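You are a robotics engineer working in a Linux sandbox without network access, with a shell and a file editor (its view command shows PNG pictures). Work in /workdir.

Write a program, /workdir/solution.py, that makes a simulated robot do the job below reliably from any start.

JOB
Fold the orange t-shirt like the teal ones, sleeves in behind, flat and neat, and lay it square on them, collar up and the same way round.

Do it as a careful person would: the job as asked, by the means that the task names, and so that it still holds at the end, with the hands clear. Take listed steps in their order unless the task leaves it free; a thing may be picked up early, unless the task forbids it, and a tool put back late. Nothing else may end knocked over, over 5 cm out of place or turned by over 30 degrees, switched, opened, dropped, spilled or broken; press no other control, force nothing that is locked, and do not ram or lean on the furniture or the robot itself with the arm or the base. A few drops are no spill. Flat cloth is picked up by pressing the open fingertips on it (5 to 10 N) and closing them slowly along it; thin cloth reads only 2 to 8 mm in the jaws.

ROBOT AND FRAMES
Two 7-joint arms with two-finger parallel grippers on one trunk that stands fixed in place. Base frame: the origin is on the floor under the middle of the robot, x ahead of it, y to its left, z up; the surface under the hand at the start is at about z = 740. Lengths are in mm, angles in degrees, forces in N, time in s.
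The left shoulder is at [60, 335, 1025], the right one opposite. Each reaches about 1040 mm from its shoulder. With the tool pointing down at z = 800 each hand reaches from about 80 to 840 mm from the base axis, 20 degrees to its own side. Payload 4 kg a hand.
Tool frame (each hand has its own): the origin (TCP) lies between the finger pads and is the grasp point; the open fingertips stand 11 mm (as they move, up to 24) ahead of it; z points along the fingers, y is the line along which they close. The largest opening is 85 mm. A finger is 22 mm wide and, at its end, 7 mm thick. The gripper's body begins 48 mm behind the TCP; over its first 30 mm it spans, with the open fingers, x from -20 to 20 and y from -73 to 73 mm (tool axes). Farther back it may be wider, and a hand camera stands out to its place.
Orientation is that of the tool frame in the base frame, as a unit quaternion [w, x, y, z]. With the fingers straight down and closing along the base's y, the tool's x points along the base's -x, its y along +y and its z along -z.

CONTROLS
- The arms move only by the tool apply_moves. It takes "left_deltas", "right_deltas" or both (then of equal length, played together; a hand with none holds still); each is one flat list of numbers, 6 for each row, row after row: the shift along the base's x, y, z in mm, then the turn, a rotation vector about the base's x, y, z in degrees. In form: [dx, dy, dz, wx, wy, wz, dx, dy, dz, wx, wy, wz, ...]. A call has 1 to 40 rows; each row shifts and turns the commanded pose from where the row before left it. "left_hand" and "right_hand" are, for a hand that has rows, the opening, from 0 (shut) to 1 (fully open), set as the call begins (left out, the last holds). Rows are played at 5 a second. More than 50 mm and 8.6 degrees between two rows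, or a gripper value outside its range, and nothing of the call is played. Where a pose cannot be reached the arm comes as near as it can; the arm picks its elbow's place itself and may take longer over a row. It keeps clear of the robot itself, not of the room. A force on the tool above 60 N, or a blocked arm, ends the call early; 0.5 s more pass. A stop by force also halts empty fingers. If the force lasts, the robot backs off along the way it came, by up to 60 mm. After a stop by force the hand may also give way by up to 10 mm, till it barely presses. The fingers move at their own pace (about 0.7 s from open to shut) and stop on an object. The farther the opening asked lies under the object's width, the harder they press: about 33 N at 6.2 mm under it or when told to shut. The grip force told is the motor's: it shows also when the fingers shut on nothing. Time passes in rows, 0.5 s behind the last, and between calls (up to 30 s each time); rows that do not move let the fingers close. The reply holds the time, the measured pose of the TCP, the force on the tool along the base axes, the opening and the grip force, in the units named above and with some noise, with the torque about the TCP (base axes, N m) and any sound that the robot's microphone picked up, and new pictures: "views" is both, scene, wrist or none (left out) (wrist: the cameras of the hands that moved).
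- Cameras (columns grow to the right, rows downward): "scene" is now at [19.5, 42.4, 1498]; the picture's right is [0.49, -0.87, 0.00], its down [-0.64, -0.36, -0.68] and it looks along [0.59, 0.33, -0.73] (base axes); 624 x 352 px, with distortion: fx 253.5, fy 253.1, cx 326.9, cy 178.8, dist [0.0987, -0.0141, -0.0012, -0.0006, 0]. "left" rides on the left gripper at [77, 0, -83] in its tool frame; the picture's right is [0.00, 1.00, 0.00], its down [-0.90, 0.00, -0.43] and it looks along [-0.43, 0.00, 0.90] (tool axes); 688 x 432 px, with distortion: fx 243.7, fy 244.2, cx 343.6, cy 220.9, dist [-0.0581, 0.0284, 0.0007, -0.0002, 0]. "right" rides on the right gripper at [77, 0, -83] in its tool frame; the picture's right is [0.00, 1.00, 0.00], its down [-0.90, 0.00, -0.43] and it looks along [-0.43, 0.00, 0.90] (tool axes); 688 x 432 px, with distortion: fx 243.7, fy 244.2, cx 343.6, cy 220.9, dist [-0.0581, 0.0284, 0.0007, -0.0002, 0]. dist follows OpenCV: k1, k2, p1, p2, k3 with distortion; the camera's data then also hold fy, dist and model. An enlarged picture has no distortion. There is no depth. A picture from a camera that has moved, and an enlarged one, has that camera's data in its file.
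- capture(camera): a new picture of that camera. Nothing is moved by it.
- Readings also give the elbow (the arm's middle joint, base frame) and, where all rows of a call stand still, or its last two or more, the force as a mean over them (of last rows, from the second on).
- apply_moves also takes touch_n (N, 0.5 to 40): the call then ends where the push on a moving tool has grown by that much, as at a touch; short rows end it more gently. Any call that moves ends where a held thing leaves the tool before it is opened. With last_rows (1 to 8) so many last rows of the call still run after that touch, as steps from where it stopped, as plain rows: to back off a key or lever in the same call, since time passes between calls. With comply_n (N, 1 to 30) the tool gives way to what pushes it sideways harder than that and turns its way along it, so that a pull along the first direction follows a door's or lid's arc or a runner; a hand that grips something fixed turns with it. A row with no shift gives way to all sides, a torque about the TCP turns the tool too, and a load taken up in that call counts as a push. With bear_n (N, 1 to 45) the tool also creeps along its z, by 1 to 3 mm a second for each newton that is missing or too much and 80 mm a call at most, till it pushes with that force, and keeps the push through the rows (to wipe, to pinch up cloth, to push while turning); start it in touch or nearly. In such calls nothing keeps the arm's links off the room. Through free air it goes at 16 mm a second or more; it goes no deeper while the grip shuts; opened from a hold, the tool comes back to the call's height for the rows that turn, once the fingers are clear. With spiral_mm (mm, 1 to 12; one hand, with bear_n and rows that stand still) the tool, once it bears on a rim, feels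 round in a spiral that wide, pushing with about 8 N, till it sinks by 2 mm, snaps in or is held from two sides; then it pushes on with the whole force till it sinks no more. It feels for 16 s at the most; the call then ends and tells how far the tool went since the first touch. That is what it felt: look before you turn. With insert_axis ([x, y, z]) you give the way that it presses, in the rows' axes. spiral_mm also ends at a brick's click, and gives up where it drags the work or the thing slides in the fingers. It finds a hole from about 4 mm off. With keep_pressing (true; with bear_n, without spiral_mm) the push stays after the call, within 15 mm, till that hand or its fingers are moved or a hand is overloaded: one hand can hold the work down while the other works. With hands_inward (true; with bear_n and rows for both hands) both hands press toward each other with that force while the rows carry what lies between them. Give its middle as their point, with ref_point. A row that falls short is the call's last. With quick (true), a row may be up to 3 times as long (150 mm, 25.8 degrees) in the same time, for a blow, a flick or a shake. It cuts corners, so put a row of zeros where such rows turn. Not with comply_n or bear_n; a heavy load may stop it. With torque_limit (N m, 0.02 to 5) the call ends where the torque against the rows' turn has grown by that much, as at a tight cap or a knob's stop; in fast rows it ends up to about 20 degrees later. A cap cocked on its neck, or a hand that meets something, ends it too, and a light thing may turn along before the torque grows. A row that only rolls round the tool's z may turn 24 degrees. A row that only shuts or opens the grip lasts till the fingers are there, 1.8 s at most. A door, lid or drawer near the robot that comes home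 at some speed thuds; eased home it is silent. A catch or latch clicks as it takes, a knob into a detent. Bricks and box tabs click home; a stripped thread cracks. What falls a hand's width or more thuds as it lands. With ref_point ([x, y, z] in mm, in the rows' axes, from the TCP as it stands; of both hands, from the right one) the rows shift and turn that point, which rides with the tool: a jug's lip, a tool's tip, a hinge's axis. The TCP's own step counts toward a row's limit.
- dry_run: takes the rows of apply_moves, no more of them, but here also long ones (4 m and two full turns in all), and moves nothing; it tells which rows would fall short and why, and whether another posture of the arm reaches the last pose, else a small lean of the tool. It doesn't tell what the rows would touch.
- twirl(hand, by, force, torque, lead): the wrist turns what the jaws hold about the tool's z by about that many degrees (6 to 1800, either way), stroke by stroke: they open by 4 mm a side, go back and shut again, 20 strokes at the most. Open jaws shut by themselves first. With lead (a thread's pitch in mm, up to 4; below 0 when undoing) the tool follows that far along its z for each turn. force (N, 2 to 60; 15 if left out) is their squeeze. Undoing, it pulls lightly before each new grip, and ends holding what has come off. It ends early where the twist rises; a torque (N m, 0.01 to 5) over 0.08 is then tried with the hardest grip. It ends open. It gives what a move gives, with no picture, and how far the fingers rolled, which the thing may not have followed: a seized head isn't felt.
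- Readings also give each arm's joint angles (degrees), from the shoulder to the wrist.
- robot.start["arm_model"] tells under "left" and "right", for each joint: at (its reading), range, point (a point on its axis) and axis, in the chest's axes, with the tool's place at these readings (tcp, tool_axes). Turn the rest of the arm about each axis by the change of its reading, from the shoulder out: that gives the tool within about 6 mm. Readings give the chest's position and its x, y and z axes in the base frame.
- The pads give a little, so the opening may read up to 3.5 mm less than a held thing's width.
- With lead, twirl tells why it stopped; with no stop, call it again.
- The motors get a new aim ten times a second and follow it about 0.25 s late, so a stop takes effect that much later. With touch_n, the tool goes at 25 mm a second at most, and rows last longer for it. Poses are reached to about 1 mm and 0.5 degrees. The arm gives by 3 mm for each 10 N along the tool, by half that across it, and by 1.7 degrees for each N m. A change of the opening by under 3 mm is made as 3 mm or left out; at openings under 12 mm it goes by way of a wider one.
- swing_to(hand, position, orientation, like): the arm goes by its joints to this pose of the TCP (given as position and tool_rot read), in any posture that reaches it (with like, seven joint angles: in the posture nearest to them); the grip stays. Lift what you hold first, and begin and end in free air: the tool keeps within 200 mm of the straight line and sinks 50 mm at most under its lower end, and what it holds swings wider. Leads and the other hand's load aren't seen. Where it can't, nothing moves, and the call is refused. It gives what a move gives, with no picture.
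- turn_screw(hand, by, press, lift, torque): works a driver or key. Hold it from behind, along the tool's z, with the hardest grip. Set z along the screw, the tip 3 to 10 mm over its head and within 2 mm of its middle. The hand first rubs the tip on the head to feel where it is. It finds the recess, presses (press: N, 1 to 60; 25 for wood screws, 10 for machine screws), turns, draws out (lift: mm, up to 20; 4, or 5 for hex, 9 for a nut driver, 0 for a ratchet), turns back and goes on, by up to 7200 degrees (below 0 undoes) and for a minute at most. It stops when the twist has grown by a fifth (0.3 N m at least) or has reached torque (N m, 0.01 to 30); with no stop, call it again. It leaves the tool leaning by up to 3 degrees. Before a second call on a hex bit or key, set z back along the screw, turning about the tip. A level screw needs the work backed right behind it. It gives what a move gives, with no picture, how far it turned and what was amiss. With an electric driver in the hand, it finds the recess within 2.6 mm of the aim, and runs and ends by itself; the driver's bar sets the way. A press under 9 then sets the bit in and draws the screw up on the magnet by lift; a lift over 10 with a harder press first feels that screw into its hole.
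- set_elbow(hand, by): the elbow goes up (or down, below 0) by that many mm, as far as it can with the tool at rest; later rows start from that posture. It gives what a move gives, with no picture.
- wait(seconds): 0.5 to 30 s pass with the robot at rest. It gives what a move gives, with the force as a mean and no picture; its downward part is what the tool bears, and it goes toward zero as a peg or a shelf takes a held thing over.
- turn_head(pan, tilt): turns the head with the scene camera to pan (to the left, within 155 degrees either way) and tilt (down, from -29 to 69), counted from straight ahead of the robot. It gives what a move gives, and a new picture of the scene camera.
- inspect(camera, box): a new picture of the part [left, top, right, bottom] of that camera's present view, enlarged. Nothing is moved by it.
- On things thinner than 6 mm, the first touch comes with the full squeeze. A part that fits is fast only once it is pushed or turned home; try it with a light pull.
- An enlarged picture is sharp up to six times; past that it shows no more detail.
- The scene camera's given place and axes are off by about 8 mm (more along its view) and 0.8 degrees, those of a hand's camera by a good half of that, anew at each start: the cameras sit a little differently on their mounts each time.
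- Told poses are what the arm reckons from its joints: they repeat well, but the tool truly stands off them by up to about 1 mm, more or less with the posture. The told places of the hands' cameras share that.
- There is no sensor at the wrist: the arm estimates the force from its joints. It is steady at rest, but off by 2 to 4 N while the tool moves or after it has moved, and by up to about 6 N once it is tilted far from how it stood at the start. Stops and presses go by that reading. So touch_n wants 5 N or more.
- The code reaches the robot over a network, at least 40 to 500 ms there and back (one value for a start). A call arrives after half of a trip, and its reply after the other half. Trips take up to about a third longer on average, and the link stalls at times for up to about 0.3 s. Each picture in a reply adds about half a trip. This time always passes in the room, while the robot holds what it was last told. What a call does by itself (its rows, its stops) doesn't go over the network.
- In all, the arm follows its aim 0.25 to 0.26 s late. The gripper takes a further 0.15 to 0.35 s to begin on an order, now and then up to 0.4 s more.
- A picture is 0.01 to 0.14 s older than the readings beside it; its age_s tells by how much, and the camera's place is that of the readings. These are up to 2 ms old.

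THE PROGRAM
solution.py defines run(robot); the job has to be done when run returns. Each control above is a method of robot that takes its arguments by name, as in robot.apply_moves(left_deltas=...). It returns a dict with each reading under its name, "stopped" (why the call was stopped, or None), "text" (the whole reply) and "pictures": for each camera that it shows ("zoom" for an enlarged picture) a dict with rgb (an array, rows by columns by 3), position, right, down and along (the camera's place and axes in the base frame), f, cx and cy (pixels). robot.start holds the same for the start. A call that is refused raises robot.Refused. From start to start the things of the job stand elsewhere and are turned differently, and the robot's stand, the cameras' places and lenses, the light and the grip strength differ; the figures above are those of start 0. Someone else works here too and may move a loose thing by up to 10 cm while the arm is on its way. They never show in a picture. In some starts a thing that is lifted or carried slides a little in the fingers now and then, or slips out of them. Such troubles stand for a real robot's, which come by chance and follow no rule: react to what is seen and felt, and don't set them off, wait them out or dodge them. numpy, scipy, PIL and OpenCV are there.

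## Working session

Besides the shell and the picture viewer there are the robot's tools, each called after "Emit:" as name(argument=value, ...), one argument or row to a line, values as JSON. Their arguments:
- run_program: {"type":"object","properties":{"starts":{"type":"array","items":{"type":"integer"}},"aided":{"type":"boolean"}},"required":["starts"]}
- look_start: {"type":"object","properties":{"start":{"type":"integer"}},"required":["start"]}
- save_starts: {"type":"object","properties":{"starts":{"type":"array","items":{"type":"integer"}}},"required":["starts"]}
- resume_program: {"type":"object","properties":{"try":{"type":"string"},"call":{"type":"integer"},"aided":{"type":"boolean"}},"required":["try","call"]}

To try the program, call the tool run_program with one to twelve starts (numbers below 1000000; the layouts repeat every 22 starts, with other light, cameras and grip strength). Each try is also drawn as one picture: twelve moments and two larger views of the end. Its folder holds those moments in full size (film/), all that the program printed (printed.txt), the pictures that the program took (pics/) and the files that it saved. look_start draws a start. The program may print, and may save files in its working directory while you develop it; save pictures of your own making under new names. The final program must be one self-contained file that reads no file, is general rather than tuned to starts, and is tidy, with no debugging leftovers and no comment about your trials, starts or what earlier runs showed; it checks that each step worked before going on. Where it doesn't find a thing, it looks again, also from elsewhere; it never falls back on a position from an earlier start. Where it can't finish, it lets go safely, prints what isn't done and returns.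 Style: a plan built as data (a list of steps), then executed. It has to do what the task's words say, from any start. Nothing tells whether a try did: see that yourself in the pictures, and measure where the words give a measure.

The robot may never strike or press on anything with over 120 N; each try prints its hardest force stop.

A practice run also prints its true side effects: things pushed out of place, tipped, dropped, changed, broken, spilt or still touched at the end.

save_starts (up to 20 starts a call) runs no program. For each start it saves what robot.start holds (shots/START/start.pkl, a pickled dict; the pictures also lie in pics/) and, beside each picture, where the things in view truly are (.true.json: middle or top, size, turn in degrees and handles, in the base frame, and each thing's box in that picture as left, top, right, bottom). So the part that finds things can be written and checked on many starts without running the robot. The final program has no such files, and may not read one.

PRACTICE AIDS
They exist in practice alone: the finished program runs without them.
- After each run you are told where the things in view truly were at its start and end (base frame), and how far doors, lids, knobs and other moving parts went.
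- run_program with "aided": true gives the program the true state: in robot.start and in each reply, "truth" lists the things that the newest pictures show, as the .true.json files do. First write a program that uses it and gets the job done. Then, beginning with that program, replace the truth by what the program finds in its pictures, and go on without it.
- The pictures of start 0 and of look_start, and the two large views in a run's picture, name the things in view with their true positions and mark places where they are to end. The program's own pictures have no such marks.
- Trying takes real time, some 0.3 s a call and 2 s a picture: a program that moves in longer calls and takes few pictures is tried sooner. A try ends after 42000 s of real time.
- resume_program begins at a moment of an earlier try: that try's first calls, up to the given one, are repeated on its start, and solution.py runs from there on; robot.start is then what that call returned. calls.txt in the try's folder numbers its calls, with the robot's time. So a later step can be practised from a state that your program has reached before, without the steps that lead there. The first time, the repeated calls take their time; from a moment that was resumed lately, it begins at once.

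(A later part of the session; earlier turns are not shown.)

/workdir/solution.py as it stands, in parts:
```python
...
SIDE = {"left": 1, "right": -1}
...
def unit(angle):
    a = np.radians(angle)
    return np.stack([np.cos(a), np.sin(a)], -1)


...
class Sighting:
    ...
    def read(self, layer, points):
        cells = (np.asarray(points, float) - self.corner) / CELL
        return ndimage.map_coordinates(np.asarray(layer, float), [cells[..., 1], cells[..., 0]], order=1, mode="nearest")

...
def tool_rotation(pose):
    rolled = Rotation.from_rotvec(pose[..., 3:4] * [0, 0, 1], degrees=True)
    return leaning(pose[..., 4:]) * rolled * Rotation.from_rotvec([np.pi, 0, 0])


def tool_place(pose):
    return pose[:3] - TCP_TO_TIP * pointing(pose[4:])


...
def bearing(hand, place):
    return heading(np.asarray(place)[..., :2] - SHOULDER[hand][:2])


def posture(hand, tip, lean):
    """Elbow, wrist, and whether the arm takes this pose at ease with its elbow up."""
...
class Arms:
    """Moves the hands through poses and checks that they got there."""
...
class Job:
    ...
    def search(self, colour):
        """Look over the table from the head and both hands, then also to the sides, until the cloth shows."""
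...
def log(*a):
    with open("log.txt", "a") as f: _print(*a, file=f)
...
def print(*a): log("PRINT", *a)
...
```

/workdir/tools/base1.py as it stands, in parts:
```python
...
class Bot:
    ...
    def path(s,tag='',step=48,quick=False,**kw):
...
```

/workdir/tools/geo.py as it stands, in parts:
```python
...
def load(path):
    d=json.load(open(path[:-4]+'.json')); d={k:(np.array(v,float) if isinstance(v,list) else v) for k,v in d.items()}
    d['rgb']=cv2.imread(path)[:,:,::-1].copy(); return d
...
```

```bash
cd /workdir && grep -v "^LOOK\|^free" runs/015_start20/log.txt | cut -c1-200 | sed -n 22,200p; ls runs/015_start0 runs/015_start0/pics | head -60; sed -n 100,112p runs/015_start0/calls.txt | cut -c1-300; grep "^#10[789]\|^#110" runs/015_start0/log.txt
```

```text
#20 [80s t=34.4] mv2 l:[380,350,301,3,0,0] F[1,1,-1] w85.2 j3=16 r:[560,-359,436,-2,8,0] F[0,1,1] w85.2 j3=-23 
PRINT Step: open it out
== open_out
site [ 371. -378.] 30.0 120.0 6.9
pinch cost 6.1
#23 [92s t=39.7] mv9 l:[536,-436,147,-41,26,-40] F[2,0,0] w85.2 j3=-3 r:[805,-328,139,-14,18,0] F[0,-3,1] w85.2 j3=-9 
#24 [96s t=40.8] mv2 l:[581,-418,148,-40,32,-34] F[1,-1,0] w85.2 j3=4 r:[759,-347,142,-13,10,-1] F[0,1,1] w85.2 j3=-9 
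drift orange [-4.  0.] 0.0
PRINT   Setback: the hands would meet
PRINT Step: find the orange shirt
== find_shirt
#25 [99s t=42.4] turn_head  
#26 [107s t=46.4] mv12 l:[476,379,436,0,15,0] F[0,-1,-1] w85.2 j3=13 r:[476,-381,436,0,15,0] F[0,-1,2] w85.2 j3=-16 
#27 [114s t=48.3] mv2 l:[475,381,438,0,15,0] F[1,-1,0] w85.2 j3=13 r:[475,-379,438,0,15,0] F[1,-2,1] w85.2 j3=-16 
#28 [119s t=50.0] mv3 l:[380,349,299,3,0,0] F[1,-2,-2] w85.2 j3=10 r:[561,-356,435,-2,8,0] F[-2,-1,1] w85.2 j3=-14 
#29 [122s t=51.1] mv2 l:[380,350,301,3,0,0] F[0,-2,0] w85.2 j3=10 r:[560,-355,436,-2,8,0] F[-3,-1,1] w85.2 j3=-14 
PRINT Step: open it out
== open_out
site [ 371. -378.] 30.0 120.0 11.8
pinch cost 11.0
#32 [135s t=55.2] mv9 l:[540,-457,149,-40,37,-36] F[-1,0,1] w85.2 j3=10 r:[800,-327,140,-18,24,0] F[1,1,1] w85.2 j3=1 
#33 [139s t=56.7] mv2 l:[584,-435,147,-40,37,-37] F[2,0,0] w85.2 j3=6 r:[760,-347,140,-18,10,0] F[0,-1,0] w85.2 j3=1 
drift orange [-4.  0.] 0.0
PRINT   Setback: the hands would meet
PRINT Step: find the orange shirt
== find_shirt
#34 [142s t=58.2] turn_head  
#35 [151s t=62.6] mv12 l:[477,379,437,0,15,0] F[1,1,1] w85.2 j3=2 r:[476,-381,437,0,15,0] F[0,1,2] w85.2 j3=-3 
#36 [155s t=64.4] mv2 l:[476,381,438,0,15,0] F[-1,0,1] w85.2 j3=2 r:[475,-379,438,0,15,0] F[-1,0,2] w85.2 j3=-3 
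#37 [158s t=66.1] mv3 l:[379,349,300,3,0,0] F[0,2,0] w85.2 j3=-1 r:[561,-358,436,-2,8,0] F[0,-1,2] w85.2 j3=-4 
#38 [159s t=67.2] mv2 l:[380,351,299,3,0,0] F[0,1,1] w85.2 j3=-1 r:[561,-357,435,-2,8,0] F[0,0,1] w85.2 j3=-4 
PRINT Step: open it out
== open_out
site [ 371. -378.] 30.0 120.0 11.0
pinch cost 10.3
#41 [171s t=72.9] mv9 l:[541,-456,148,-43,32,-38] F[3,0,0] w85.2 j3=-3 r:[801,-327,140,-18,24,0] F[0,-1,2] w85.2 j3=7 
#42 [175s t=74.4] mv2 l:[583,-435,148,-43,32,-38] F[2,1,-1] w85.2 j3=-8 r:[759,-347,141,-18,10,-1] F[0,0,3] w85.2 j3=8 
drift orange [-4.  4.] 0.0
#43 [180s t=76.6] mv3 l:[582,-435,89,-43,32,-30] F[1,1,1] w30.0 j3=-6 r:[759,-348,90,-18,4,-1] F[0,-2,0] w29.6 j3=8 
#44 [185s t=78.5] mv2 l:[583,-435,91,-43,32,-30] F[1,0,-1] w30.0 j3=-6 r:[759,-349,89,-18,3,-1] F[1,-2,1] w29.6 j3=8 
#45 [187s t=79.9] mv1 l:[583,-435,91,-43,32,-30] F[1,0,-1] w4.5 j3=-6 r:[759,-348,89,-18,3,-1] F[1,-2,1] w4.5 j3=8 
#46 [193s t=83.1] mv12 l:[450,-199,375,-120,8,-12] F[1,-2,0] w4.5 j3=-39 r:[588,-364,376,-95,8,-4] F[0,0,2] w4.5 j3=28 
#47 [208s t=88.2] mv22 l:[380,-115,375,-119,8,-12] F[1,0,1] w4.5 j3=-46 r:[659,-448,376,-95,8,-4] F[-2,2,1] w4.5 j3=26 
#48 [220s t=91.4] mv9 l:[617,15,378,-129,12,-4] F[0,-1,0] w4.5 j3=-33 r:[834,-361,380,-105,32,0] F[1,-1,2] w4.5 j3=25 
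#49 [235s t=95.7] mv14 l:[262,-188,90,-129,0,0] F[1,-1,0] w4.5 j3=-32 r:[480,-565,90,-105,0,0] F[1,0,2] w4.5 j3=26 
#50 [240s t=97.2] mv1 l:[262,-188,90,-129,0,0] F[1,-1,0] w26.0 j3=-32 r:[480,-565,90,-105,0,0] F[1,0,2] w26.0 j3=25 
#51 [245s t=99.0] mv2 l:[263,-189,167,-129,0,0] F[2,0,-1] w26.0 j3=-34 r:[480,-566,168,-105,0,0] F[-1,1,0] w26.0 j3=28 
#52 [256s t=103.4] mv12 l:[381,350,301,3,0,0] F[0,1,-1] w84.8 j3=11 r:[363,-320,518,30,12,0] F[0,0,2] w85.2 j3=-27 
#53 [261s t=105.2] mv2 l:[378,351,300,3,0,0] F[2,0,1] w84.8 j3=11 r:[361,-318,518,30,12,0] F[1,-1,1] w85.2 j3=-28 
PRINT Step: lay it flat, print up
== lay_by_hem
site [ 747. -222.] -165.0 105.0 11.3
pinch cost 0.5
#56 [280s t=113.1] mv10 l:[546,-108,125,30,0,0] F[1,0,-1] w84.8 j3=-6 r:[690,-360,125,31,0,0] F[-1,-1,1] w85.2 j3=-24 
#57 [288s t=114.9] mv2 l:[549,-115,89,30,0,0] F[0,1,0] w84.8 j3=-5 r:[686,-354,90,30,0,0] F[0,0,-2] w85.2 j3=-24 
drift orange [0. 0.] 0.0
#58 [303s t=117.0] mv2 l:[550,-115,90,30,0,0] F[0,1,-2] w34.4 j3=-5 r:[686,-354,90,30,0,0] F[-1,0,-2] w33.5 j3=-24 
#59 [318s t=118.1] mv2 l:[550,-115,90,30,0,0] F[0,0,0] w34.4 j3=-5 r:[686,-354,90,30,0,0] F[-1,0,-1] w33.5 j3=-24 
#60 [351s t=120.2] mv1 l:[550,-115,90,30,0,0] F[0,0,0] w4.5 j3=-5 r:[687,-354,90,30,0,0] F[0,-1,-1] w7.2 j3=-24 
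#61 [414s t=123.8] mv11 l:[397,-175,457,23,8,-16] F[0,-1,-1] w4.5 j3=-8 r:[495,-407,455,23,4,0] F[-2,-1,1] w7.2 j3=-28 
#62 [450s t=125.8] mv3 l:[392,-162,457,23,8,-16] F[2,0,0] w4.5 j3=-8 r:[500,-421,456,23,4,0] F[0,0,0] w7.2 j3=-27 
#63 [496s t=128.5] mv6 l:[238,-213,457,15,4,-12] F[2,1,1] w4.5 j3=-9 r:[311,-484,455,16,0,0] F[0,0,2] w7.2 j3=-19 
#64 [563s t=132.4] mv16 l:[711,-87,91,15,12,-4] F[1,-2,-1] w4.5 j3=-4 r:[782,-357,89,15,4,0] F[-1,-1,2] w7.2 j3=-19 
#65 [588s t=134.4] mv1 l:[709,-87,90,15,12,-4] F[1,0,-1] w26.0 j3=-4 r:[783,-357,90,15,4,0] F[0,-1,1] w26.0 j3=-19 
#66 [591s t=136.5] mv3 l:[703,-83,167,15,12,-12] F[1,0,-1] w26.0 j3=-10 r:[778,-358,167,15,8,0] F[1,1,2] w26.0 j3=-22 
#67 [596s t=140.4] mv10 l:[381,350,300,2,0,0] F[1,0,0] w85.2 j3=-20 r:[363,-282,549,15,16,0] F[0,0,0] w85.2 j3=-27 
#68 [598s t=142.3] mv2 l:[379,350,300,3,0,0] F[0,0,-1] w85.2 j3=-20 r:[362,-283,547,15,16,0] F[-1,-1,1] w85.2 j3=-27 
CHECK 486.0 2 1426 [ -0.9 298. ]
PRINT Step: fold one side in behind
== fold_first_side
site [ 614. -334.] 165.0 75.0 1070.7
site [ 386. -384.] 45.0 135.0 1088.2
site [ 350. -225.] -30.0 60.0 8.7
site [ 615. -125.] -120.0 150.0 98.0
pinch cost 3.5
#71 [668s t=175.4] mv9 l:[725,-150,125,9,32,0] F[0,0,-1] w85.2 j3=-14 r:[347,-239,125,15,-4,-1] F[2,1,2] w85.2 j3=-36 
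#72 [671s t=176.7] mv2 l:[726,-150,91,9,32,4] F[0,-2,1] w85.2 j3=-11 r:[347,-240,90,15,-4,-1] F[0,-2,1] w85.2 j3=-32 
drift orange [0. 0.] 0.0
#73 [674s t=178.7] mv2 l:[724,-150,90,9,31,5] F[0,0,1] w38.4 j3=-11 r:[347,-240,89,15,-4,-1] F[-1,-1,1] w38.0 j3=-32 
#74 [675s t=179.8] mv2 l:[726,-150,90,9,32,5] F[0,0,-1] w38.4 j3=-11 r:[347,-240,90,15,-4,-1] F[0,0,0] w38.0 j3=-33 
#75 [677s t=181.3] mv1 l:[726,-149,90,9,32,5] F[0,0,-1] w4.5 j3=-11 r:[347,-240,90,15,-4,-1] F[-1,0,0] w4.5 j3=-32 
#76 [681s t=183.9] mv9 l:[646,-154,350,45,20,-20] F[0,-2,-2] w4.5 j3=-24 r:[393,-457,344,51,0,0] F[0,-1,1] w4.5 j3=-38 
#77 [684s t=186.1] mv7 l:[779,-245,354,55,48,-24] F[2,1,1] w4.5 j3=-9 r:[582,-585,346,61,0,0] F[-2,0,2] w4.5 j3=-34 
#78 [689s t=189.3] mv12 l:[449,-53,90,56,0,0] F[2,-1,0] w4.5 j3=-21 r:[251,-397,90,62,-12,0] F[1,1,0] w4.5 j3=-38 
#79 [690s t=190.6] mv1 l:[449,-53,90,56,0,0] F[1,1,0] w26.0 j3=-21 r:[252,-397,90,62,-12,0] F[1,1,0] w26.0 j3=-38 
#80 [692s t=191.8] mv2 l:[450,-53,168,56,0,0] F[0,2,-2] w26.0 j3=-21 r:[258,-396,167,62,-11,0] F[-1,2,1] w26.0 j3=-42 
#81 [697s t=195.9] mv11 l:[379,350,300,3,0,0] F[1,-1,0] w85.2 j3=-44 r:[445,-280,431,-30,0,0] F[1,-1,-1] w84.8 j3=12 
#82 [701s t=196.8] mv1 l:[379,350,299,2,0,0] F[1,-1,0] w85.2 j3=-44 r:[445,-281,430,-30,0,0] F[1,-1,-1] w84.8 j3=12 
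CHECK 328.0 3 1427 [ -0.5 298. ]
PRINT Step: fold the other side in behind
== fold_second_side
pinch cost 0.6
#85 [710s t=202.5] mv13 l:[576,-133,125,-120,0,-4] F[1,-1,-2] w85.2 j3=-47 r:[387,-477,125,60,0,0] F[0,-1,4] w84.8 j3=-27 
#86 [712s t=203.5] mv2 l:[575,-132,90,-120,0,0] F[0,1,0] w85.2 j3=-44 r:[386,-477,90,60,0,0] F[0,0,0] w84.8 j3=-25 
drift orange [0. 0.] 0.0
#87 [715s t=205.6] mv2 l:[575,-133,90,-120,0,0] F[0,-1,-1] w38.0 j3=-44 r:[387,-478,90,60,0,0] F[-1,0,0] w38.0 j3=-24 
#88 [717s t=206.6] mv2 l:[575,-132,90,-120,0,0] F[0,0,0] w38.0 j3=-44 r:[387,-477,90,60,0,0] F[-1,0,0] w38.4 j3=-24 
#89 [719s t=208.1] mv1 l:[575,-132,90,-120,0,0] F[1,0,0] w4.5 j3=-44 r:[387,-477,90,60,0,0] F[-1,-1,-1] w4.5 j3=-24 
#90 [722s t=210.2] mv7 l:[463,-64,133,-120,0,0] F[1,0,-1] w4.5 j3=-49 r:[258,-405,149,60,0,0] F[-2,-2,2] w4.5 j3=-31 
#91 [725s t=212.5] mv8 l:[577,-131,89,-120,0,0] F[0,-1,0] w4.5 j3=-44 r:[385,-481,90,60,0,0] F[0,0,0] w4.5 j3=-25 
#92 [727s t=214.0] mv1 l:[577,-131,90,-120,0,0] F[0,-1,0] w26.0 j3=-44 r:[385,-480,90,60,0,0] F[0,0,0] w26.0 j3=-25 
#93 [728s t=215.3] mv2 l:[576,-131,169,-120,4,-4] F[1,0,0] w26.0 j3=-47 r:[386,-481,168,60,0,0] F[-1,-1,2] w26.0 j3=-28 
#94 [734s t=220.1] mv13 l:[380,351,299,3,0,0] F[0,0,-1] w85.2 j3=-28 r:[377,-246,330,-30,0,0] F[0,-2,1] w85.2 j3=42 
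#95 [736s t=221.9] mv2 l:[380,350,300,3,0,0] F[0,-1,-2] w85.2 j3=-29 r:[377,-244,330,-30,0,0] F[0,-2,2] w85.2 j3=42 
CHECK 170.0 4 1418 [  0.2 297.7]
PRINT Step: fold it in half and lay it square on the pile
== fold_onto_pile
#98 [743s t=226.0] mv7 l:[565,105,331,-24,0,0] F[2,0,0] w85.2 j3=-36 r:[380,-350,299,-3,0,0] F[1,0,3] w85.2 j3=46 
#99 [745s t=227.9] mv2 l:[566,103,329,-25,0,0] F[1,2,-1] w85.2 j3=-37 r:[380,-350,300,-3,0,0] F[1,0,3] w85.2 j3=47 
pinch cost 1.6
#102 [751s t=232.2] mv8 l:[293,-197,125,-30,14,-8] F[-1,0,1] w85.2 j3=-13 r:[543,-343,126,-30,-10,6] F[0,1,2] w85.2 j3=43 
#103 [755s t=234.2] mv3 l:[369,-244,90,-30,14,-8] F[0,1,-1] w85.2 j3=-13 r:[464,-298,89,-30,-10,6] F[0,1,2] w85.2 j3=43 
drift orange [0. 0.] 0.0
#104 [757s t=236.2] mv2 l:[371,-243,91,-30,14,-8] F[1,-1,-1] w50.4 j3=-13 r:[465,-298,90,-30,-10,6] F[0,1,1] w50.0 j3=43 
#105 [759s t=237.3] mv2 l:[370,-244,89,-30,13,-8] F[1,0,-2] w50.4 j3=-13 r:[464,-297,90,-30,-10,6] F[-1,1,2] w50.0 j3=43 
#106 [761s t=239.0] mv1 l:[370,-244,89,-31,13,-8] F[0,-1,-1] w4.5 j3=-13 r:[464,-297,90,-30,-10,6] F[-1,2,2] w4.5 j3=43 
#107 [764s t=241.0] mv8 l:[371,-244,215,-30,14,-8] F[0,0,-2] w4.5 j3=-15 r:[464,-299,228,-30,-10,6] F[0,0,1] w4.5 j3=48  left hand out of rea: row 6 (row 6: the arm would meet the other arm; short by 
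PRINT   Setback: the left hand fell short
#108 [766s t=242.5] mv1 l:[371,-244,215,-30,14,-8] F[0,0,-2] w40.0 j3=-15 
#109 [777s t=251.0] mv37 l:[380,350,300,39,0,0] F[2,0,-1] w40.0 j3=15 r:[519,-662,90,-70,0,0] F[0,0,0] w4.5 j3=49 
#110 [779s t=252.5] mv1 r:[519,-661,90,-70,0,0] F[0,0,0] w26.0 j3=49 
#111 [780s t=253.5] mv2 r:[520,-661,168,-70,0,0] F[1,-1,1] w26.0 j3=51 
PRINT Step: find the orange shirt
== find_shirt
#112 [782s t=254.7] turn_head  
#113 [785s t=257.1] mv7 l:[476,381,437,0,14,0] F[-1,0,0] w85.2 j3=17 r:[475,-380,437,0,15,0] F[0,0,1] w85.2 j3=5 
#114 [787s t=258.1] mv2 l:[476,379,437,0,15,0] F[0,0,1] w85.2 j3=17 r:[476,-380,437,0,15,0] F[0,-1,2] w85.2 j3=6 
#115 [790s t=260.6] mv3 l:[381,350,300,3,0,0] F[-1,1,0] w85.2 j3=14 r:[395,-258,440,13,0,0] F[0,0,3] w85.2 j3=-4 
#116 [792s t=262.4] mv2 l:[378,350,300,3,0,0] F[0,-1,0] w85.2 j3=14 r:[394,-257,440,13,0,0] F[1,-1,2] w85.2 j3=-4 
CHECK 170.0 4 1361 [ -0.2 297.6]
PRINT Step: fold it in half and lay it square on the pile
== fold_onto_pile
Traceback (most recent call last):
  File "solution.py", line 1556, in run
    try: _run(robot)
         ~~~~^^^^^^^
  File "solution.py", line 1442, in run
    step.do(job)
    ~~~~~~~^^^^^
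  File "solution.py", line 1508, in do
    if job.arms.reading["t"] > P.get("cap", 9999): raise Halt("time cap")
                                                   ^^^^^^^^^^^^^^^^^^^^^^
<run_path>.Halt: time cap

runs/015_start0:
calls.txt
film
film.png
log.txt
look01.pkl
look02.pkl
look03.pkl
look04.pkl
look05.pkl
look06.pkl
look07.pkl
look08.pkl
pics
printed.txt
solution.py

runs/015_start0/pics:
000_left.json
000_left.png
000_right.json
000_right.png
000_scene.json
000_scene.png
001_left.json
001_left.png
001_right.json
001_right.png
002_left.json
002_left.png
002_right.json
002_right.png
004_scene.json
004_scene.png
005_scene.json
005_scene.png
009_left.json
009_left.png
009_right.json
009_right.png
009_scene.json
009_scene.png
012_right.json
012_right.png
013_zoom.json
013_zoom.png
017_right.json
017_right.png
018_zoom.json
018_zoom.png
019_scene.json
019_scene.png
021_left.json
021_left.png
021_right.json
021_right.png
021_scene.json
021_scene.png
024_left.json
024_left.png
100 246.4 s apply_moves
101 248.5 s apply_moves
102 250.4 s apply_moves
103 251.4 s apply_moves
104 253.4 s apply_moves
105 256.4 s apply_moves
106 259.6 s apply_moves
107 263.6 s apply_moves
108 266.0 s apply_moves
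109 268.8 s apply_moves
110 270.3 s apply_moves
111 271.6 s apply_moves
112 272.8 s apply_moves
#107 [668s t=263.6] mv17 l:[568,-47,113,-65,22,-12] F[-1,-2,-1] w4.5 j3=15 r:[613,-143,115,105,3,45] F[-2,2,0] w4.5 j3=-51 stopped in row 15 (right hand): the arm was blocked (upper arm on something outside); the commanded pose is now the measured one the right upper arm :  stopped in row 15 (r: the arm was blocked (upper arm on something outside); the commanded pose is now the measured one
#108 [671s t=266.0] mv1 l:[570,-46,114,-65,22,-12] F[-2,0,1] w39.9 j3=15  the right upper arm : 
#109 [676s t=268.8] mv40 l:[554,-11,119,-65,22,-12] F[-3,-1,0] w39.9 j3=13 r:[627,-159,129,107,2,45] F[-2,2,0] w4.5 j3=-46 stopped in row 3 (right hand): the arm was blocked (upper arm on something outside); the commanded pose is now the measured one the right upper arm :  hardest press of bas: 83 N stopped in row 3 (ri: the arm was blocked (upper arm on something outside); the commanded pose is now the measured one
#110 [678s t=270.3] mv1 r:[626,-159,110,107,2,45] F[-3,1,0] w4.5 j3=-46  hardest press of bas: 83 N
```

View /workdir/runs/015_start0/film.png

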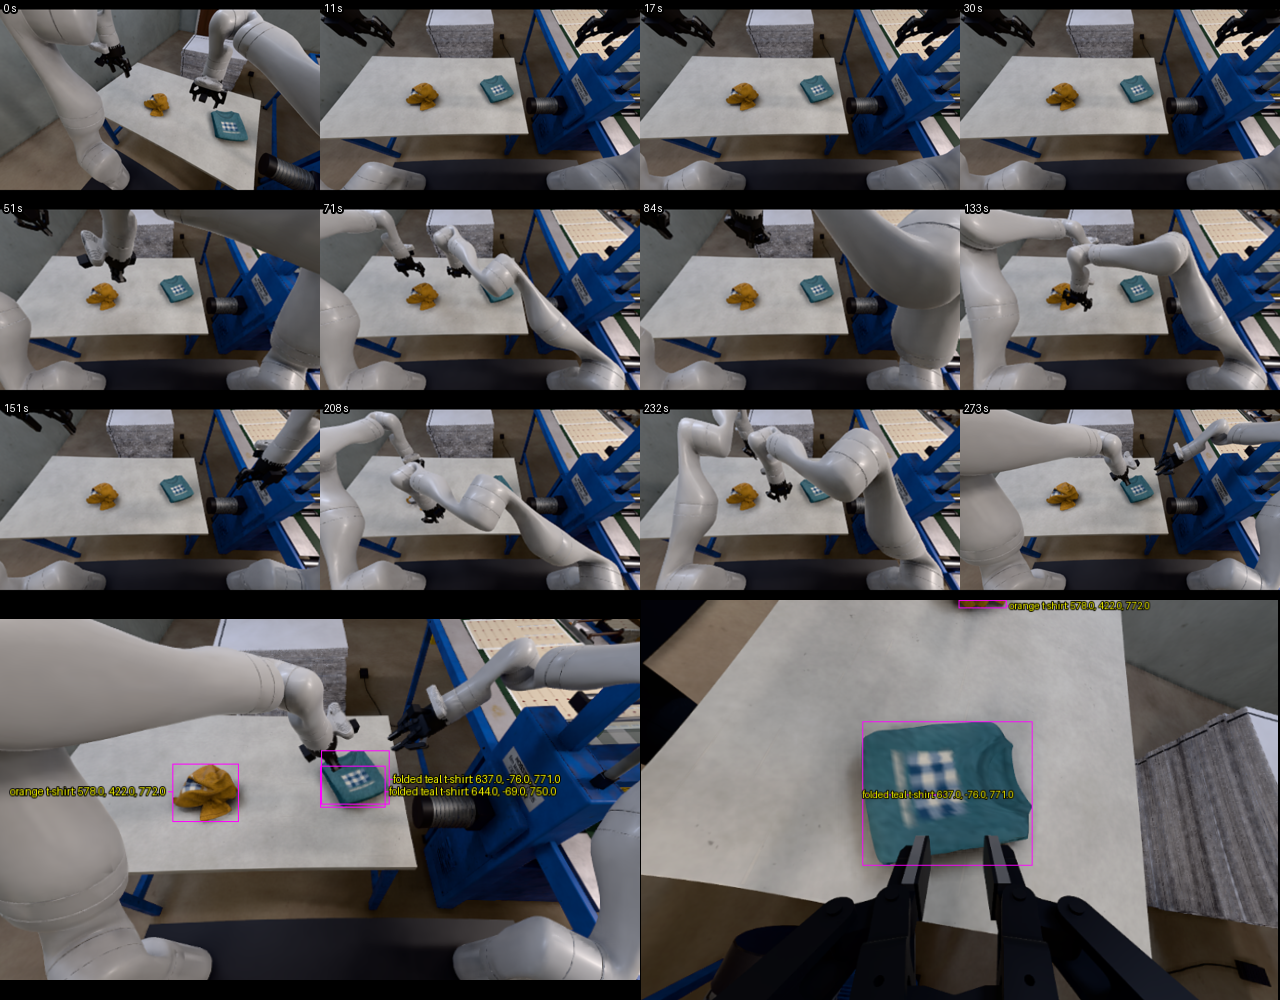

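```bash
cd /workdir && cat tools/mock.py | head -120; grep -l "set_elbow" runs/*/solution.py | head -3; python3 -c "
import pickle
s=pickle.load(open('shots/0/start.pkl','rb'))
import json
for h in ('left','right'): print(json.dumps(s['arm_model'][h]))
print([k for k in s])
"
```

```text
import sys,os,types,pickle,numpy as np,cv2
from scipy.spatial.transform import Rotation as R
S=types.ModuleType('S'); sys.modules['S']=S
exec(compile(open('/workdir/solution.py').read(),'/workdir/solution.py','exec'),S.__dict__)
os.makedirs('/tmp/mock',exist_ok=True); os.chdir('/tmp/mock'); os.system('rm -f log.txt *.pkl')
import json
PILES=[(637,-76,24),(373,-551,7),(393,-397,22),(614,-637,23),(443,-260,-10),(563,-445,27),(539,-402,-5),(573,-489,3),(568,-392,30),(610,-425,-28),(457,-376,9),(569,-14,204),(504,-421,7),(368,-247,-1),(399,-553,10),(521,-217,6),(500,-735,8),(398,-464,7),(546,-364,-18),(551,-333,16),(608,85,178),(495,-429,12)]
class Mock:
    class Refused(Exception): pass
    def __init__(s,k,table):
        s.d=pickle.load(open(f'/workdir/shots/{k}/start.pkl','rb')); s.pics=s.d['pictures']
        import glob
        T=[]
        for f in glob.glob(f'/workdir/shots/{k}/pics/*.true.json'):
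            t=json.load(open(f)); T+=t if isinstance(t,list) else t['things']
        teal=dict(centre=PILES[k%22][:2],yaw=PILES[k%22][2]-90); o=[t for t in T if 'orange' in t['name']][0]
        s.table=S.Box(np.array(table,float),0,np.array([1200.,700])); s.pile=S.Box(np.array(teal['centre'][:2],float),teal['yaw']+90,np.array([189.,229]))
        c=np.array(o['own_corners']); s.set('survey',S.Frame(np.array(o['centre'][:2],float),float(S.heading(c[2]-c[3]))-26)); s.yaw={h:S.Arms(types.SimpleNamespace(start=s.d)).pose(h)[3] for h in S.HANDS}
        s.start=s.reply(['scene','left','right'])
    def set(s,step,F,side=1):
        poly={'survey':[(40,-115),(110,-20),(60,70),(-70,95),(-100,-50)],'trail':[(0,-230),(140,70),(40,250),(-70,200)],'open':np.minimum(S.SHIRT,[999,335])*[1,-1]+[0,165],'hem':S.SHIRT-[0,215],'first':(np.maximum(S.SHIRT,[-85,0])-[65,210])*[side,1],'second':np.clip(S.SHIRT,[-85,0],[85,999])-[0,215],
              'side':[(-95,-215),(152,-215),(152,50),(230,130),(60,215),(-95,200)],'half':[(-95,-110),(95,-110),(95,110),(-95,110)],'carry':[(-95,-110),(95,-110),(95,110),(-95,110)]}[step]
        s.poly=F.world(poly); s.print=F.world(np.array([(-45,-30),(45,-30),(45,30),(-45,30)])*(0.5 if step=='survey' else 0.05 if step=='open' else 1)+{'survey':(-40,-35),'hem':(0,83),'first':(-65*side,88),'second':(0,83)}.get(step,(0,-25))); s.own=s.poly[[0,-1,3,-4]] if len(poly)>8 else s.poly[[1,2,3,0]]
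    def render(s,cam):
        p=dict(s.pics[cam])
        if cam!='scene':
            w,x,y,z=s.d[cam+'_tool_rot']; r=R.from_quat([x,y,z,w])
            p.update(position=np.array(s.d[cam+'_position'])+r.apply([77,0,-83]),right=r.apply([0,1,0]),down=r.apply([-.903,0,-.43]),along=r.apply([-.43,0,.903]))
        v=S.View(cam,p,np.zeros(6)); im=np.full(p['rgb'].shape,70,np.uint8)
        for poly,z,c in((s.table.corners(),740,(220,220,220)),(s.pile.corners(),770,(50,120,130)),(s.pile.world([(-45,-60),(45,-60),(45,10),(-45,10)]),782,(60,80,150)),(s.poly,744,(200,140,30)),(s.print,744,(60,80,150))):
            cv2.fillPoly(im,[np.int32(v.project(S.along_outline(poly,10),z))],c)
        p['rgb']=im; return p
    def reply(s,cams,stopped=None):
        return dict(s.d,pictures={c:s.render(c) for c in cams},stopped=stopped,truth=[dict(name='orange',own_corners=s.own.round().tolist())])
    def turn_head(s,pan,tilt):
        r=R.from_euler('yz',[tilt,pan],degrees=True); s.pics['scene'].update(right=r.apply([0,-1,0]),down=r.apply([0,0,-1]),along=r.apply([1,0,0])); return s.reply(['scene'])
    def capture(s,camera): return s.reply([camera])
    def inspect(s,camera,box): r=s.reply([camera]); r['pictures']={'zoom':r['pictures'][camera]}; return r
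    def swing_to(s,**k): return s.reply([])
    def set_elbow(s,hand,by): return s.reply([])
    def wait(s,seconds): return s.reply([])
    def apply_moves(s,views=None,quick=False,**kw):
        s.d=dict(s.d); hs=[h for h in S.HANDS if h+'_deltas' in kw]; json.dumps(kw)
        for h in hs:
            rows=np.array(kw[h+'_deltas']).reshape(-1,6); k=3 if quick else 1
            assert 1<=len(rows)<=40 and S.length(rows[:,:3]).max()<=50*k and S.length(rows[:,3:]).max()<=8.6*k,rows
            w,x,y,z=s.d[h+'_tool_rot']; r=R.from_quat([x,y,z,w])
            for row in rows:
                r=R.from_rotvec(row[3:],degrees=True)*r; a=r.apply([0,0,1]); lean=np.degrees(np.arccos(np.clip(-a[2],-1,1)))*S.unit(S.heading(a))
                s.yaw[h]+=S.wrap(S.heading((S.leaning(lean).inv()*r).apply([1,0,0]))-s.yaw[h])
            q=r.as_quat(); s.d[h+'_tool_rot']=[q[3],*q[:3]]; p=s.d[h+'_position']=np.array(s.d[h+'_position'])+rows[:,:3].sum(0)
            e,wr,easy=S.posture(h,p+24*a,lean); s.d[h+'_elbow']=e; j7=S.SIDE[h]*(S.heading(wr-e)-s.yaw[h]); s.d[h+'_joint angles']=[0]*6+[j7]
            if S.length(wr-S.SHOULDER[h])>731 or abs(j7)>165: print('   uneasy',S.STEP,h,p,lean,j7)
            if h+'_hand' in kw: assert 0<=kw[h+'_hand']<=1; s.d[h+'_gripper_width']=round(max(85*kw[h+'_hand'],3))
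        s.d['t']=round(s.d['t']+len(rows)/5+.8,1)
        return s.reply({None:[],'none':[],'scene':['scene'],'wrist':hs,'both':['scene']+hs}[views])
S.P.update(ghost=2,cap=300); S.VARIANTS.clear()
TABLES={0:(650,350),1:(550,-250),2:(550,-50),3:(650,-350),16:(650,-350),6:(600,-100),7:(600,-100),9:(700,-100),18:(700,-100),11:(550,-400),13:(550,50),15:(550,50),20:(550,-300),4:(550,50),5:(600,-100),8:(600,-100),10:(550,-50),12:(600,-100),14:(550,-250),17:(550,-100),19:(600,0),21:(600,-100)}
if __name__=='__main__':
    for k in map(int,sys.argv[1:]):
        os.makedirs(f'/tmp/mock/{k}',exist_ok=True); os.chdir(f'/tmp/mock/{k}'); os.system('rm -f *'); print('start',k,end=' '); S.run(Mock(k,TABLES[k]))
runs/009_start1/solution.py
runs/009_start13/solution.py
runs/009_start2/solution.py
{"at": [4.39, 13.28, 45.02, 83.51, -9.52, 87.11, -139.7], "range": [[-175.0, 175.0], [-126.0, 126.0], [-175.0, 175.0], [2.0, 145.0], [-175.0, 175.0], [-117.0, 117.0], [-175.0, 175.0]], "point": [[60.0, 330.0, -128.4], [60.4, 335.4, 0.0], [109.1, 338.0, 204.8], [161.3, 329.5, 408.5], [324.0, 459.4, 396.7], [404.7, 527.8, 391.3], [405.0, 527.2, 223.8]], "axis": [[0.0, 0.0, -1.0], [0.0765, 0.9971, 0.0], [0.229, -0.0176, 0.9733], [-0.6323, 0.7575, 0.1625], [0.7612, 0.6465, -0.0514], [-0.6474, 0.7621, -0.0027], [0.0011, -0.0026, -1.0]], "slides": [false, false, false, false, false, false, false], "tcp": [405.2, 526.8, 81.8], "tool_axes": [[-1.0, -0.0009, -0.0011], [-0.0009, 1.0, -0.0026], [0.0011, -0.0026, -1.0]]}
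{"at": [47.41, 37.63, 1.95, 48.7, -1.21, 93.73, 134.1], "range": [[-175.0, 175.0], [-126.0, 126.0], [-175.0, 175.0], [2.0, 145.0], [-175.0, 175.0], [-117.0, 117.0], [-175.0, 175.0]], "point": [[60.0, -330.0, -128.4], [64.0, -333.6, 0.0], [155.6, -243.4, 166.6], [238.0, -144.4, 333.1], [378.0, 9.6, 346.3], [451.4, 85.6, 353.1], [451.1, 85.7, 185.7]], "axis": [[0.0, 0.0, 1.0], [-0.7362, 0.6768, 0.0], [-0.4132, -0.4495, -0.7919], [-0.7176, 0.6962, -0.0207], [-0.6939, -0.7172, -0.0641], [-0.7187, 0.6954, 0.0004], [0.0009, 0.0004, 1.0]], "slides": [false, false, false, false, false, false, false], "tcp": [451.0, 85.6, 43.6], "tool_axes": [[-1.0, -0.0007, 0.0009], [-0.0007, 1.0, -0.0004], [-0.0009, -0.0004, -1.0]]}
['stopped', 'text', 't', 'left_position', 'left_tool_rot', 'left_contact_force', 'left_torque', 'left_gripper_width', 'left_grasp_force', 'left_joint angles', 'left_elbow', 'right_position', 'right_tool_rot', 'right_contact_force', 'right_torque', 'right_gripper_width', 'right_grasp_force', 'right_joint angles', 'right_elbow', 'chest position', 'chest axes', 'head pan, tilt', 'pictures', 'arm_model']
```

```bash
cd /workdir && cat > tools/ik.py <<'EOF'
import numpy as np
from scipy.spatial.transform import Rotation as R
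class Arm:
    def __init__(s,m): s.m={k:np.array(v,float) for k,v in m.items()}; s.q=s.m['at'].copy(); s.w=np.ones(7)
    def fk(s,q=None):
        q=s.q if q is None else q; m=s.m; Rm=np.eye(3); t=np.zeros(3); P=[];A=[]
        Rs=R.from_rotvec(m['axis']*np.radians(q-m['at'])[:,None]).as_matrix()
        for p,a,r in zip(m['point'],m['axis'],Rs):
            P.append(Rm@p+t); A.append(Rm@a); t=t+Rm@(p-r@p); Rm=Rm@r
        up=np.array([0,0,1025.]); return Rm@m['tcp']+t+up,Rm@m['tool_axes'].T,np.array(P)+up,np.array(A)
    def goto(s,p,Rt,n=3):
        for k in list(range(n,0,-1))+[1]:
            x,Rm,P,A=s.fk(); J=np.vstack([np.cross(A,x-P).T/1000,A.T])*s.w
            e=np.r_[(p-x)/1000,R.from_matrix(Rt@Rm.T).as_rotvec()]/k
            s.q=np.clip(s.q+np.degrees(s.w*(J.T@np.linalg.solve(J@J.T+1e-5*np.eye(6),e))),*s.m['range'].T)
EOF
cat > /tmp/t.py <<'EOF'
import sys,re,pickle; sys.path.insert(0,'/workdir/tools')
from ik import *
import types
S=types.ModuleType('S'); sys.modules['S']=S; exec(open('/workdir/solution.py').read(),S.__dict__)
for k in (0,20,6):
  d=pickle.load(open(f'/workdir/shots/{k}/start.pkl','rb')); 
  for h in S.HANDS:
    a=Arm(d['arm_model'][h]); last=S.Arms(types.SimpleNamespace(start=d)).pose(h); out=[]
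    for l in open(f'/workdir/runs/015_start{k}/log.txt'):
        m=re.search(h[0]+r':(\[[^\]]*\]) F\S+ w\S+ j3=(\S+)',l)
        if not m: continue
        pose=np.array(eval(m[1]),float)+[0,0,740,0,0,0]
        if 'swing' in l:
            t=float(S.bearing(h,pose)); 
            for it in range(8):
                a.q[0]+=(float(m[2])-a.q[2]); a.q[2]=float(m[2]); a.goto(S.tool_place(pose),S.tool_rotation(pose).as_matrix())
        for p in np.linspace(last,pose,15): a.goto(S.tool_place(p),S.tool_rotation(p).as_matrix(),1)
        last=pose; out.append(f"{m[2]}/{a.q[2]:.0f}({(a.fk()[2][3]-S.posture(h,pose[:3],pose[4:])[0])[:2]@S.unit(S.bearing(h,a.fk()[2][5])-90*S.SIDE[h]):.0f})")
    print(k,h,*out[::2])
EOF
python3 /tmp/t.py; grep -n "set_elbow" runs/009_start1/solution.py runs/009_start1/log.txt runs/009_start1/printed.txt | cut -c1-250 | head
```

```text
0 left -27/24(18) -94/21(7) -26/-26(-13) -27/-28(-10) -23/-24(-10) -24/-26(-13) -22/-25(-35) -15/-19(-48) -16/-19(-51) -12/-15(-28) -3/-6(-12) -4/-6(-16) -30/-23(29) -20/-17(-47) -19/-16(-49) -19/-16(-49) -22/-20(-31) -19/-17(-24) -19/-18(-32) -27/-24(3) -27/-22(-66) -29/-23(-11) -37/-28(-45) -36/-27(-34) -34/-26(6) -32/-26(-62) -32/-26(-62) -56/-47(-80) -56/-50(-113) -58/-50(-99) 5/-42(-68) 22/-17(-30) 22/-17(-32) 21/-19(-47) 20/-17(-28) -36/-44(-86) 8/-34(-12) 8/-42(-116) 4/-36(-110) 6/-37(-112) 7/-34(-49) 15/-15(-47) 13/-16(-47)
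0 right 20/28(22) 29/37(13) 18/25(35) 17/25(31) 23/40(14) 19/37(7) -7/4(3) -4/7(6) -4/7(4) -8/5(4) -12/0(-4) -12/0(-3) 39/42(8) 24/29(46) 22/28(32) 25/31(38) 25/30(34) 24/28(32) 4/37(8) -22/16(36) -17/43(16) -19/40(7) -18/40(7) -18/40(7) -55/2(-2) 7/8(9) 8/8(7) 10/10(14) 20/20(41) 18/20(39) 46/51(8) 21/26(65) 22/25(65) 20/25(55) 21/26(65) 41/51(10) 30/38(58) -42/5(5) -40/6(4) -39/6(6) -40/9(9) -46/2(2) -46/2(1)
20 left 20/34(28) 28/43(15) 17/30(52) 19/29(37) 20/47(17) 16/43(7) -3/18(38) 13/57(22) 10/54(10) 10/36(75) 2/57(23) -1/53(9) -3/31(63) -6/36(56) -6/36(56) -46/18(26) -32/15(36) -34/16(34) 11/61(9) -5/47(93) -5/47(92) -8/51(63) -9/50(61) -4/45(58) -20/57(12) -14/49(82) -11/51(65) -11/51(70) -9/54(66) -21/45(124) -44/56(9) -47/18(27) -44/19(27) -44/19(27) -44/19(27) -47/19(31) -29/58(11) -37/44(76) -13/39(106) -13/39(104) -15/43(95) 15/85(26) 17/79(45) 14/77(12)
20 right -23/24(18) -95/21(7) -25/-25(-11) -26/-27(-9) -22/-23(-10) -23/-25(-12) -23/-26(-41) -9/-19(-44) -16/-27(-13) -14/-28(-45) 1/-20(-47) -3/-30(-14) -4/-31(-49) 8/-21(-50) 8/-20(-41) 28/-8(-16) 25/-6(-12) 25/-6(-20) -27/-28(32) -24/-27(-66) -24/-26(-69) -24/-26(-68) -27/-31(-46) -19/-24(-37) -22/-25(-42) -27/-30(41) -32/-37(-86) -33/-37(-86) -38/-45(-41) -38/-44(-91) -42/-51(-47) 12/-47(-62) -25/-50(-136) -24/-50(-136) -31/-84(-19) -25/-47(-127) 42/-54(-29) 46/-49(-23) 43/-35(-100) 43/-36(-108) 43/-36(-108) 49/-22(-66) 51/-23(-62) 6/-51(-32) -4/-59(-53)
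6 left 22/-7(-7) 28/2(-0) 24/-0(-1) 24/-1(-1) 27/2(-0) 22/-0(-1) 8/-3(-10) 8/-3(-9) 8/-3(-9) 16/3(1) 19/5(8) 21/6(7) -38/-14(-3) -25/-7(-20) -25/-7(-20) -30/-9(-15) -26/-8(3) -21/-6(-13) -33/-15(-11) -31/-16(-43) -30/-15(-45) -30/-15(-45) -44/-25(-40) -51/-31(-71) -3/-14(-5) -14/-32(-86) -13/-30(-88) -13/-30(-88) -15/-31(-88) -16/-34(-82) 10/-16(-5) 10/-16(-5) -16/-33(-95) -16/-33(-95) -21/-43(-76) -24/-43(-98) -25/-45(-98) -5/-51(-24) -2/-50(-31)
6 right -7/-44(-46) 2/-31(-15) 4/-31(-55) 10/-34(-62) 1/-29(-14) -13/-41(-63) 26/-29(-58) 22/-24(-66) 22/-25(-67) 16/-41(-29) 16/-37(-101) 18/-43(-91) 35/-27(-9) 23/-24(-63) 23/-24(-63) 25/-32(-49) 18/-37(-41) 22/-22(-31) 2/-32(-12) -2/-24(-46) -2/-23(-34) -2/-23(-34) 7/-18(-27) 6/-22(-45) -24/-42(-68) -43/-56(-154) -14/-14(-40) -15/-14(-40) -19/-18(-26) -15/-14(-40) 40/-8(-14) 30/12(15) 18/2(1) 18/1(-0) 18/1(-0) 37/23(29) 30/11(26) -18/5(5) -19/4(1)
runs/009_start1/solution.py:527:                self.reading = {**self.reading, **self.robot.set_elbow(hand=hand, by=float(sag))}
runs/009_start1/log.txt:17:#11 [39s t=18.8] set_elbow r:[395,-286,140,147,0,0] F[-1,2,2] w85.1 j3=-25 
```

```bash
cd /workdir && grep -B1 -h "set_elbow" runs/009_start*/log.txt | cut -c1-250; sed -n 515,530p runs/009_start1/solution.py
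```

```text
#10 [32s t=15.1] mv10 r:[395,-286,140,147,0,0] F[-3,0,0] w85.1 j3=-102 
#11 [39s t=18.8] set_elbow r:[395,-286,140,147,0,0] F[-1,2,2] w85.1 j3=-25 
--
#10 [30s t=13.4] mv11 l:[410,67,140,-178,0,0] F[0,1,-1] w85.1 j3=83 
#11 [33s t=15.4] set_elbow l:[410,67,141,-177,0,0] F[2,1,0] w85.1 j3=116  left hand out of rea: row 1
--
#47 [1226s t=105.3] mv11 l:[590,80,70,-148,0,0] F[0,1,0] w84.7 j3=-66 r:[345,239,70,-72,0,0] F[-1,0,0] w85.1 j3=25 
#48 [1230s t=108.2] set_elbow l:[590,80,71,-148,0,0] F[0,1,-2] w84.7 j3=-16 
        for hand in hands:
            options.update({hand + "_deltas": [0.0] * 6, hand + "_hand": opening / FULL_OPENING})
        self.reading = self.robot.apply_moves(**options)

    def travel(self, poses, **options):
        """Bring the open, empty hands to these poses, and their elbows back up."""
        ways = {hand: [pose, pose] for hand, pose in poses.items() if length(pose - self.pose(hand)) > 5}
        if ways:
            self.move(ways, pace=2, opening=FULL_OPENING, **options)
        for hand in ways:
            sag = posture(hand, poses[hand][:3], poses[hand][4:])[0][2] - self.reading[hand + "_elbow"][2]
            if sag > 70:
                self.reading = {**self.reading, **self.robot.set_elbow(hand=hand, by=float(sag))}

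    def stretch(self, angle, most):
        """Move the hands apart along a line until the cloth between them pulls."""
```

```bash
cd /workdir && python3 -c "
import cv2,numpy as np
d='runs/015_start0/pics/'
ims=[cv2.imread(d+n+'.png') for n in ('001_right','002_right','004_scene','012_right')]
ims=[cv2.copyMakeBorder(i,0,432-i.shape[0],0,688-i.shape[1],cv2.BORDER_CONSTANT) for i in ims]
cv2.imwrite('view/a.png',np.vstack([np.hstack(ims[:2]),np.hstack(ims[2:])]))
"; cat runs/015_start0/pics/001_right.json
```

```text
{"position": [429.4, -253.0, 1232.3], "right": [1.0, -0.0015, -0.0019], "down": [-0.0006, -0.9025, 0.4307], "along": [-0.0023, -0.4307, -0.9025], "f": 243.7, "cx": 343.6, "cy": 220.9, "fy": 244.2, "dist": [-0.0581, 0.0284, 0.0007, -0.0002, 0], "model": "radial", "age_s": 0.041}
```

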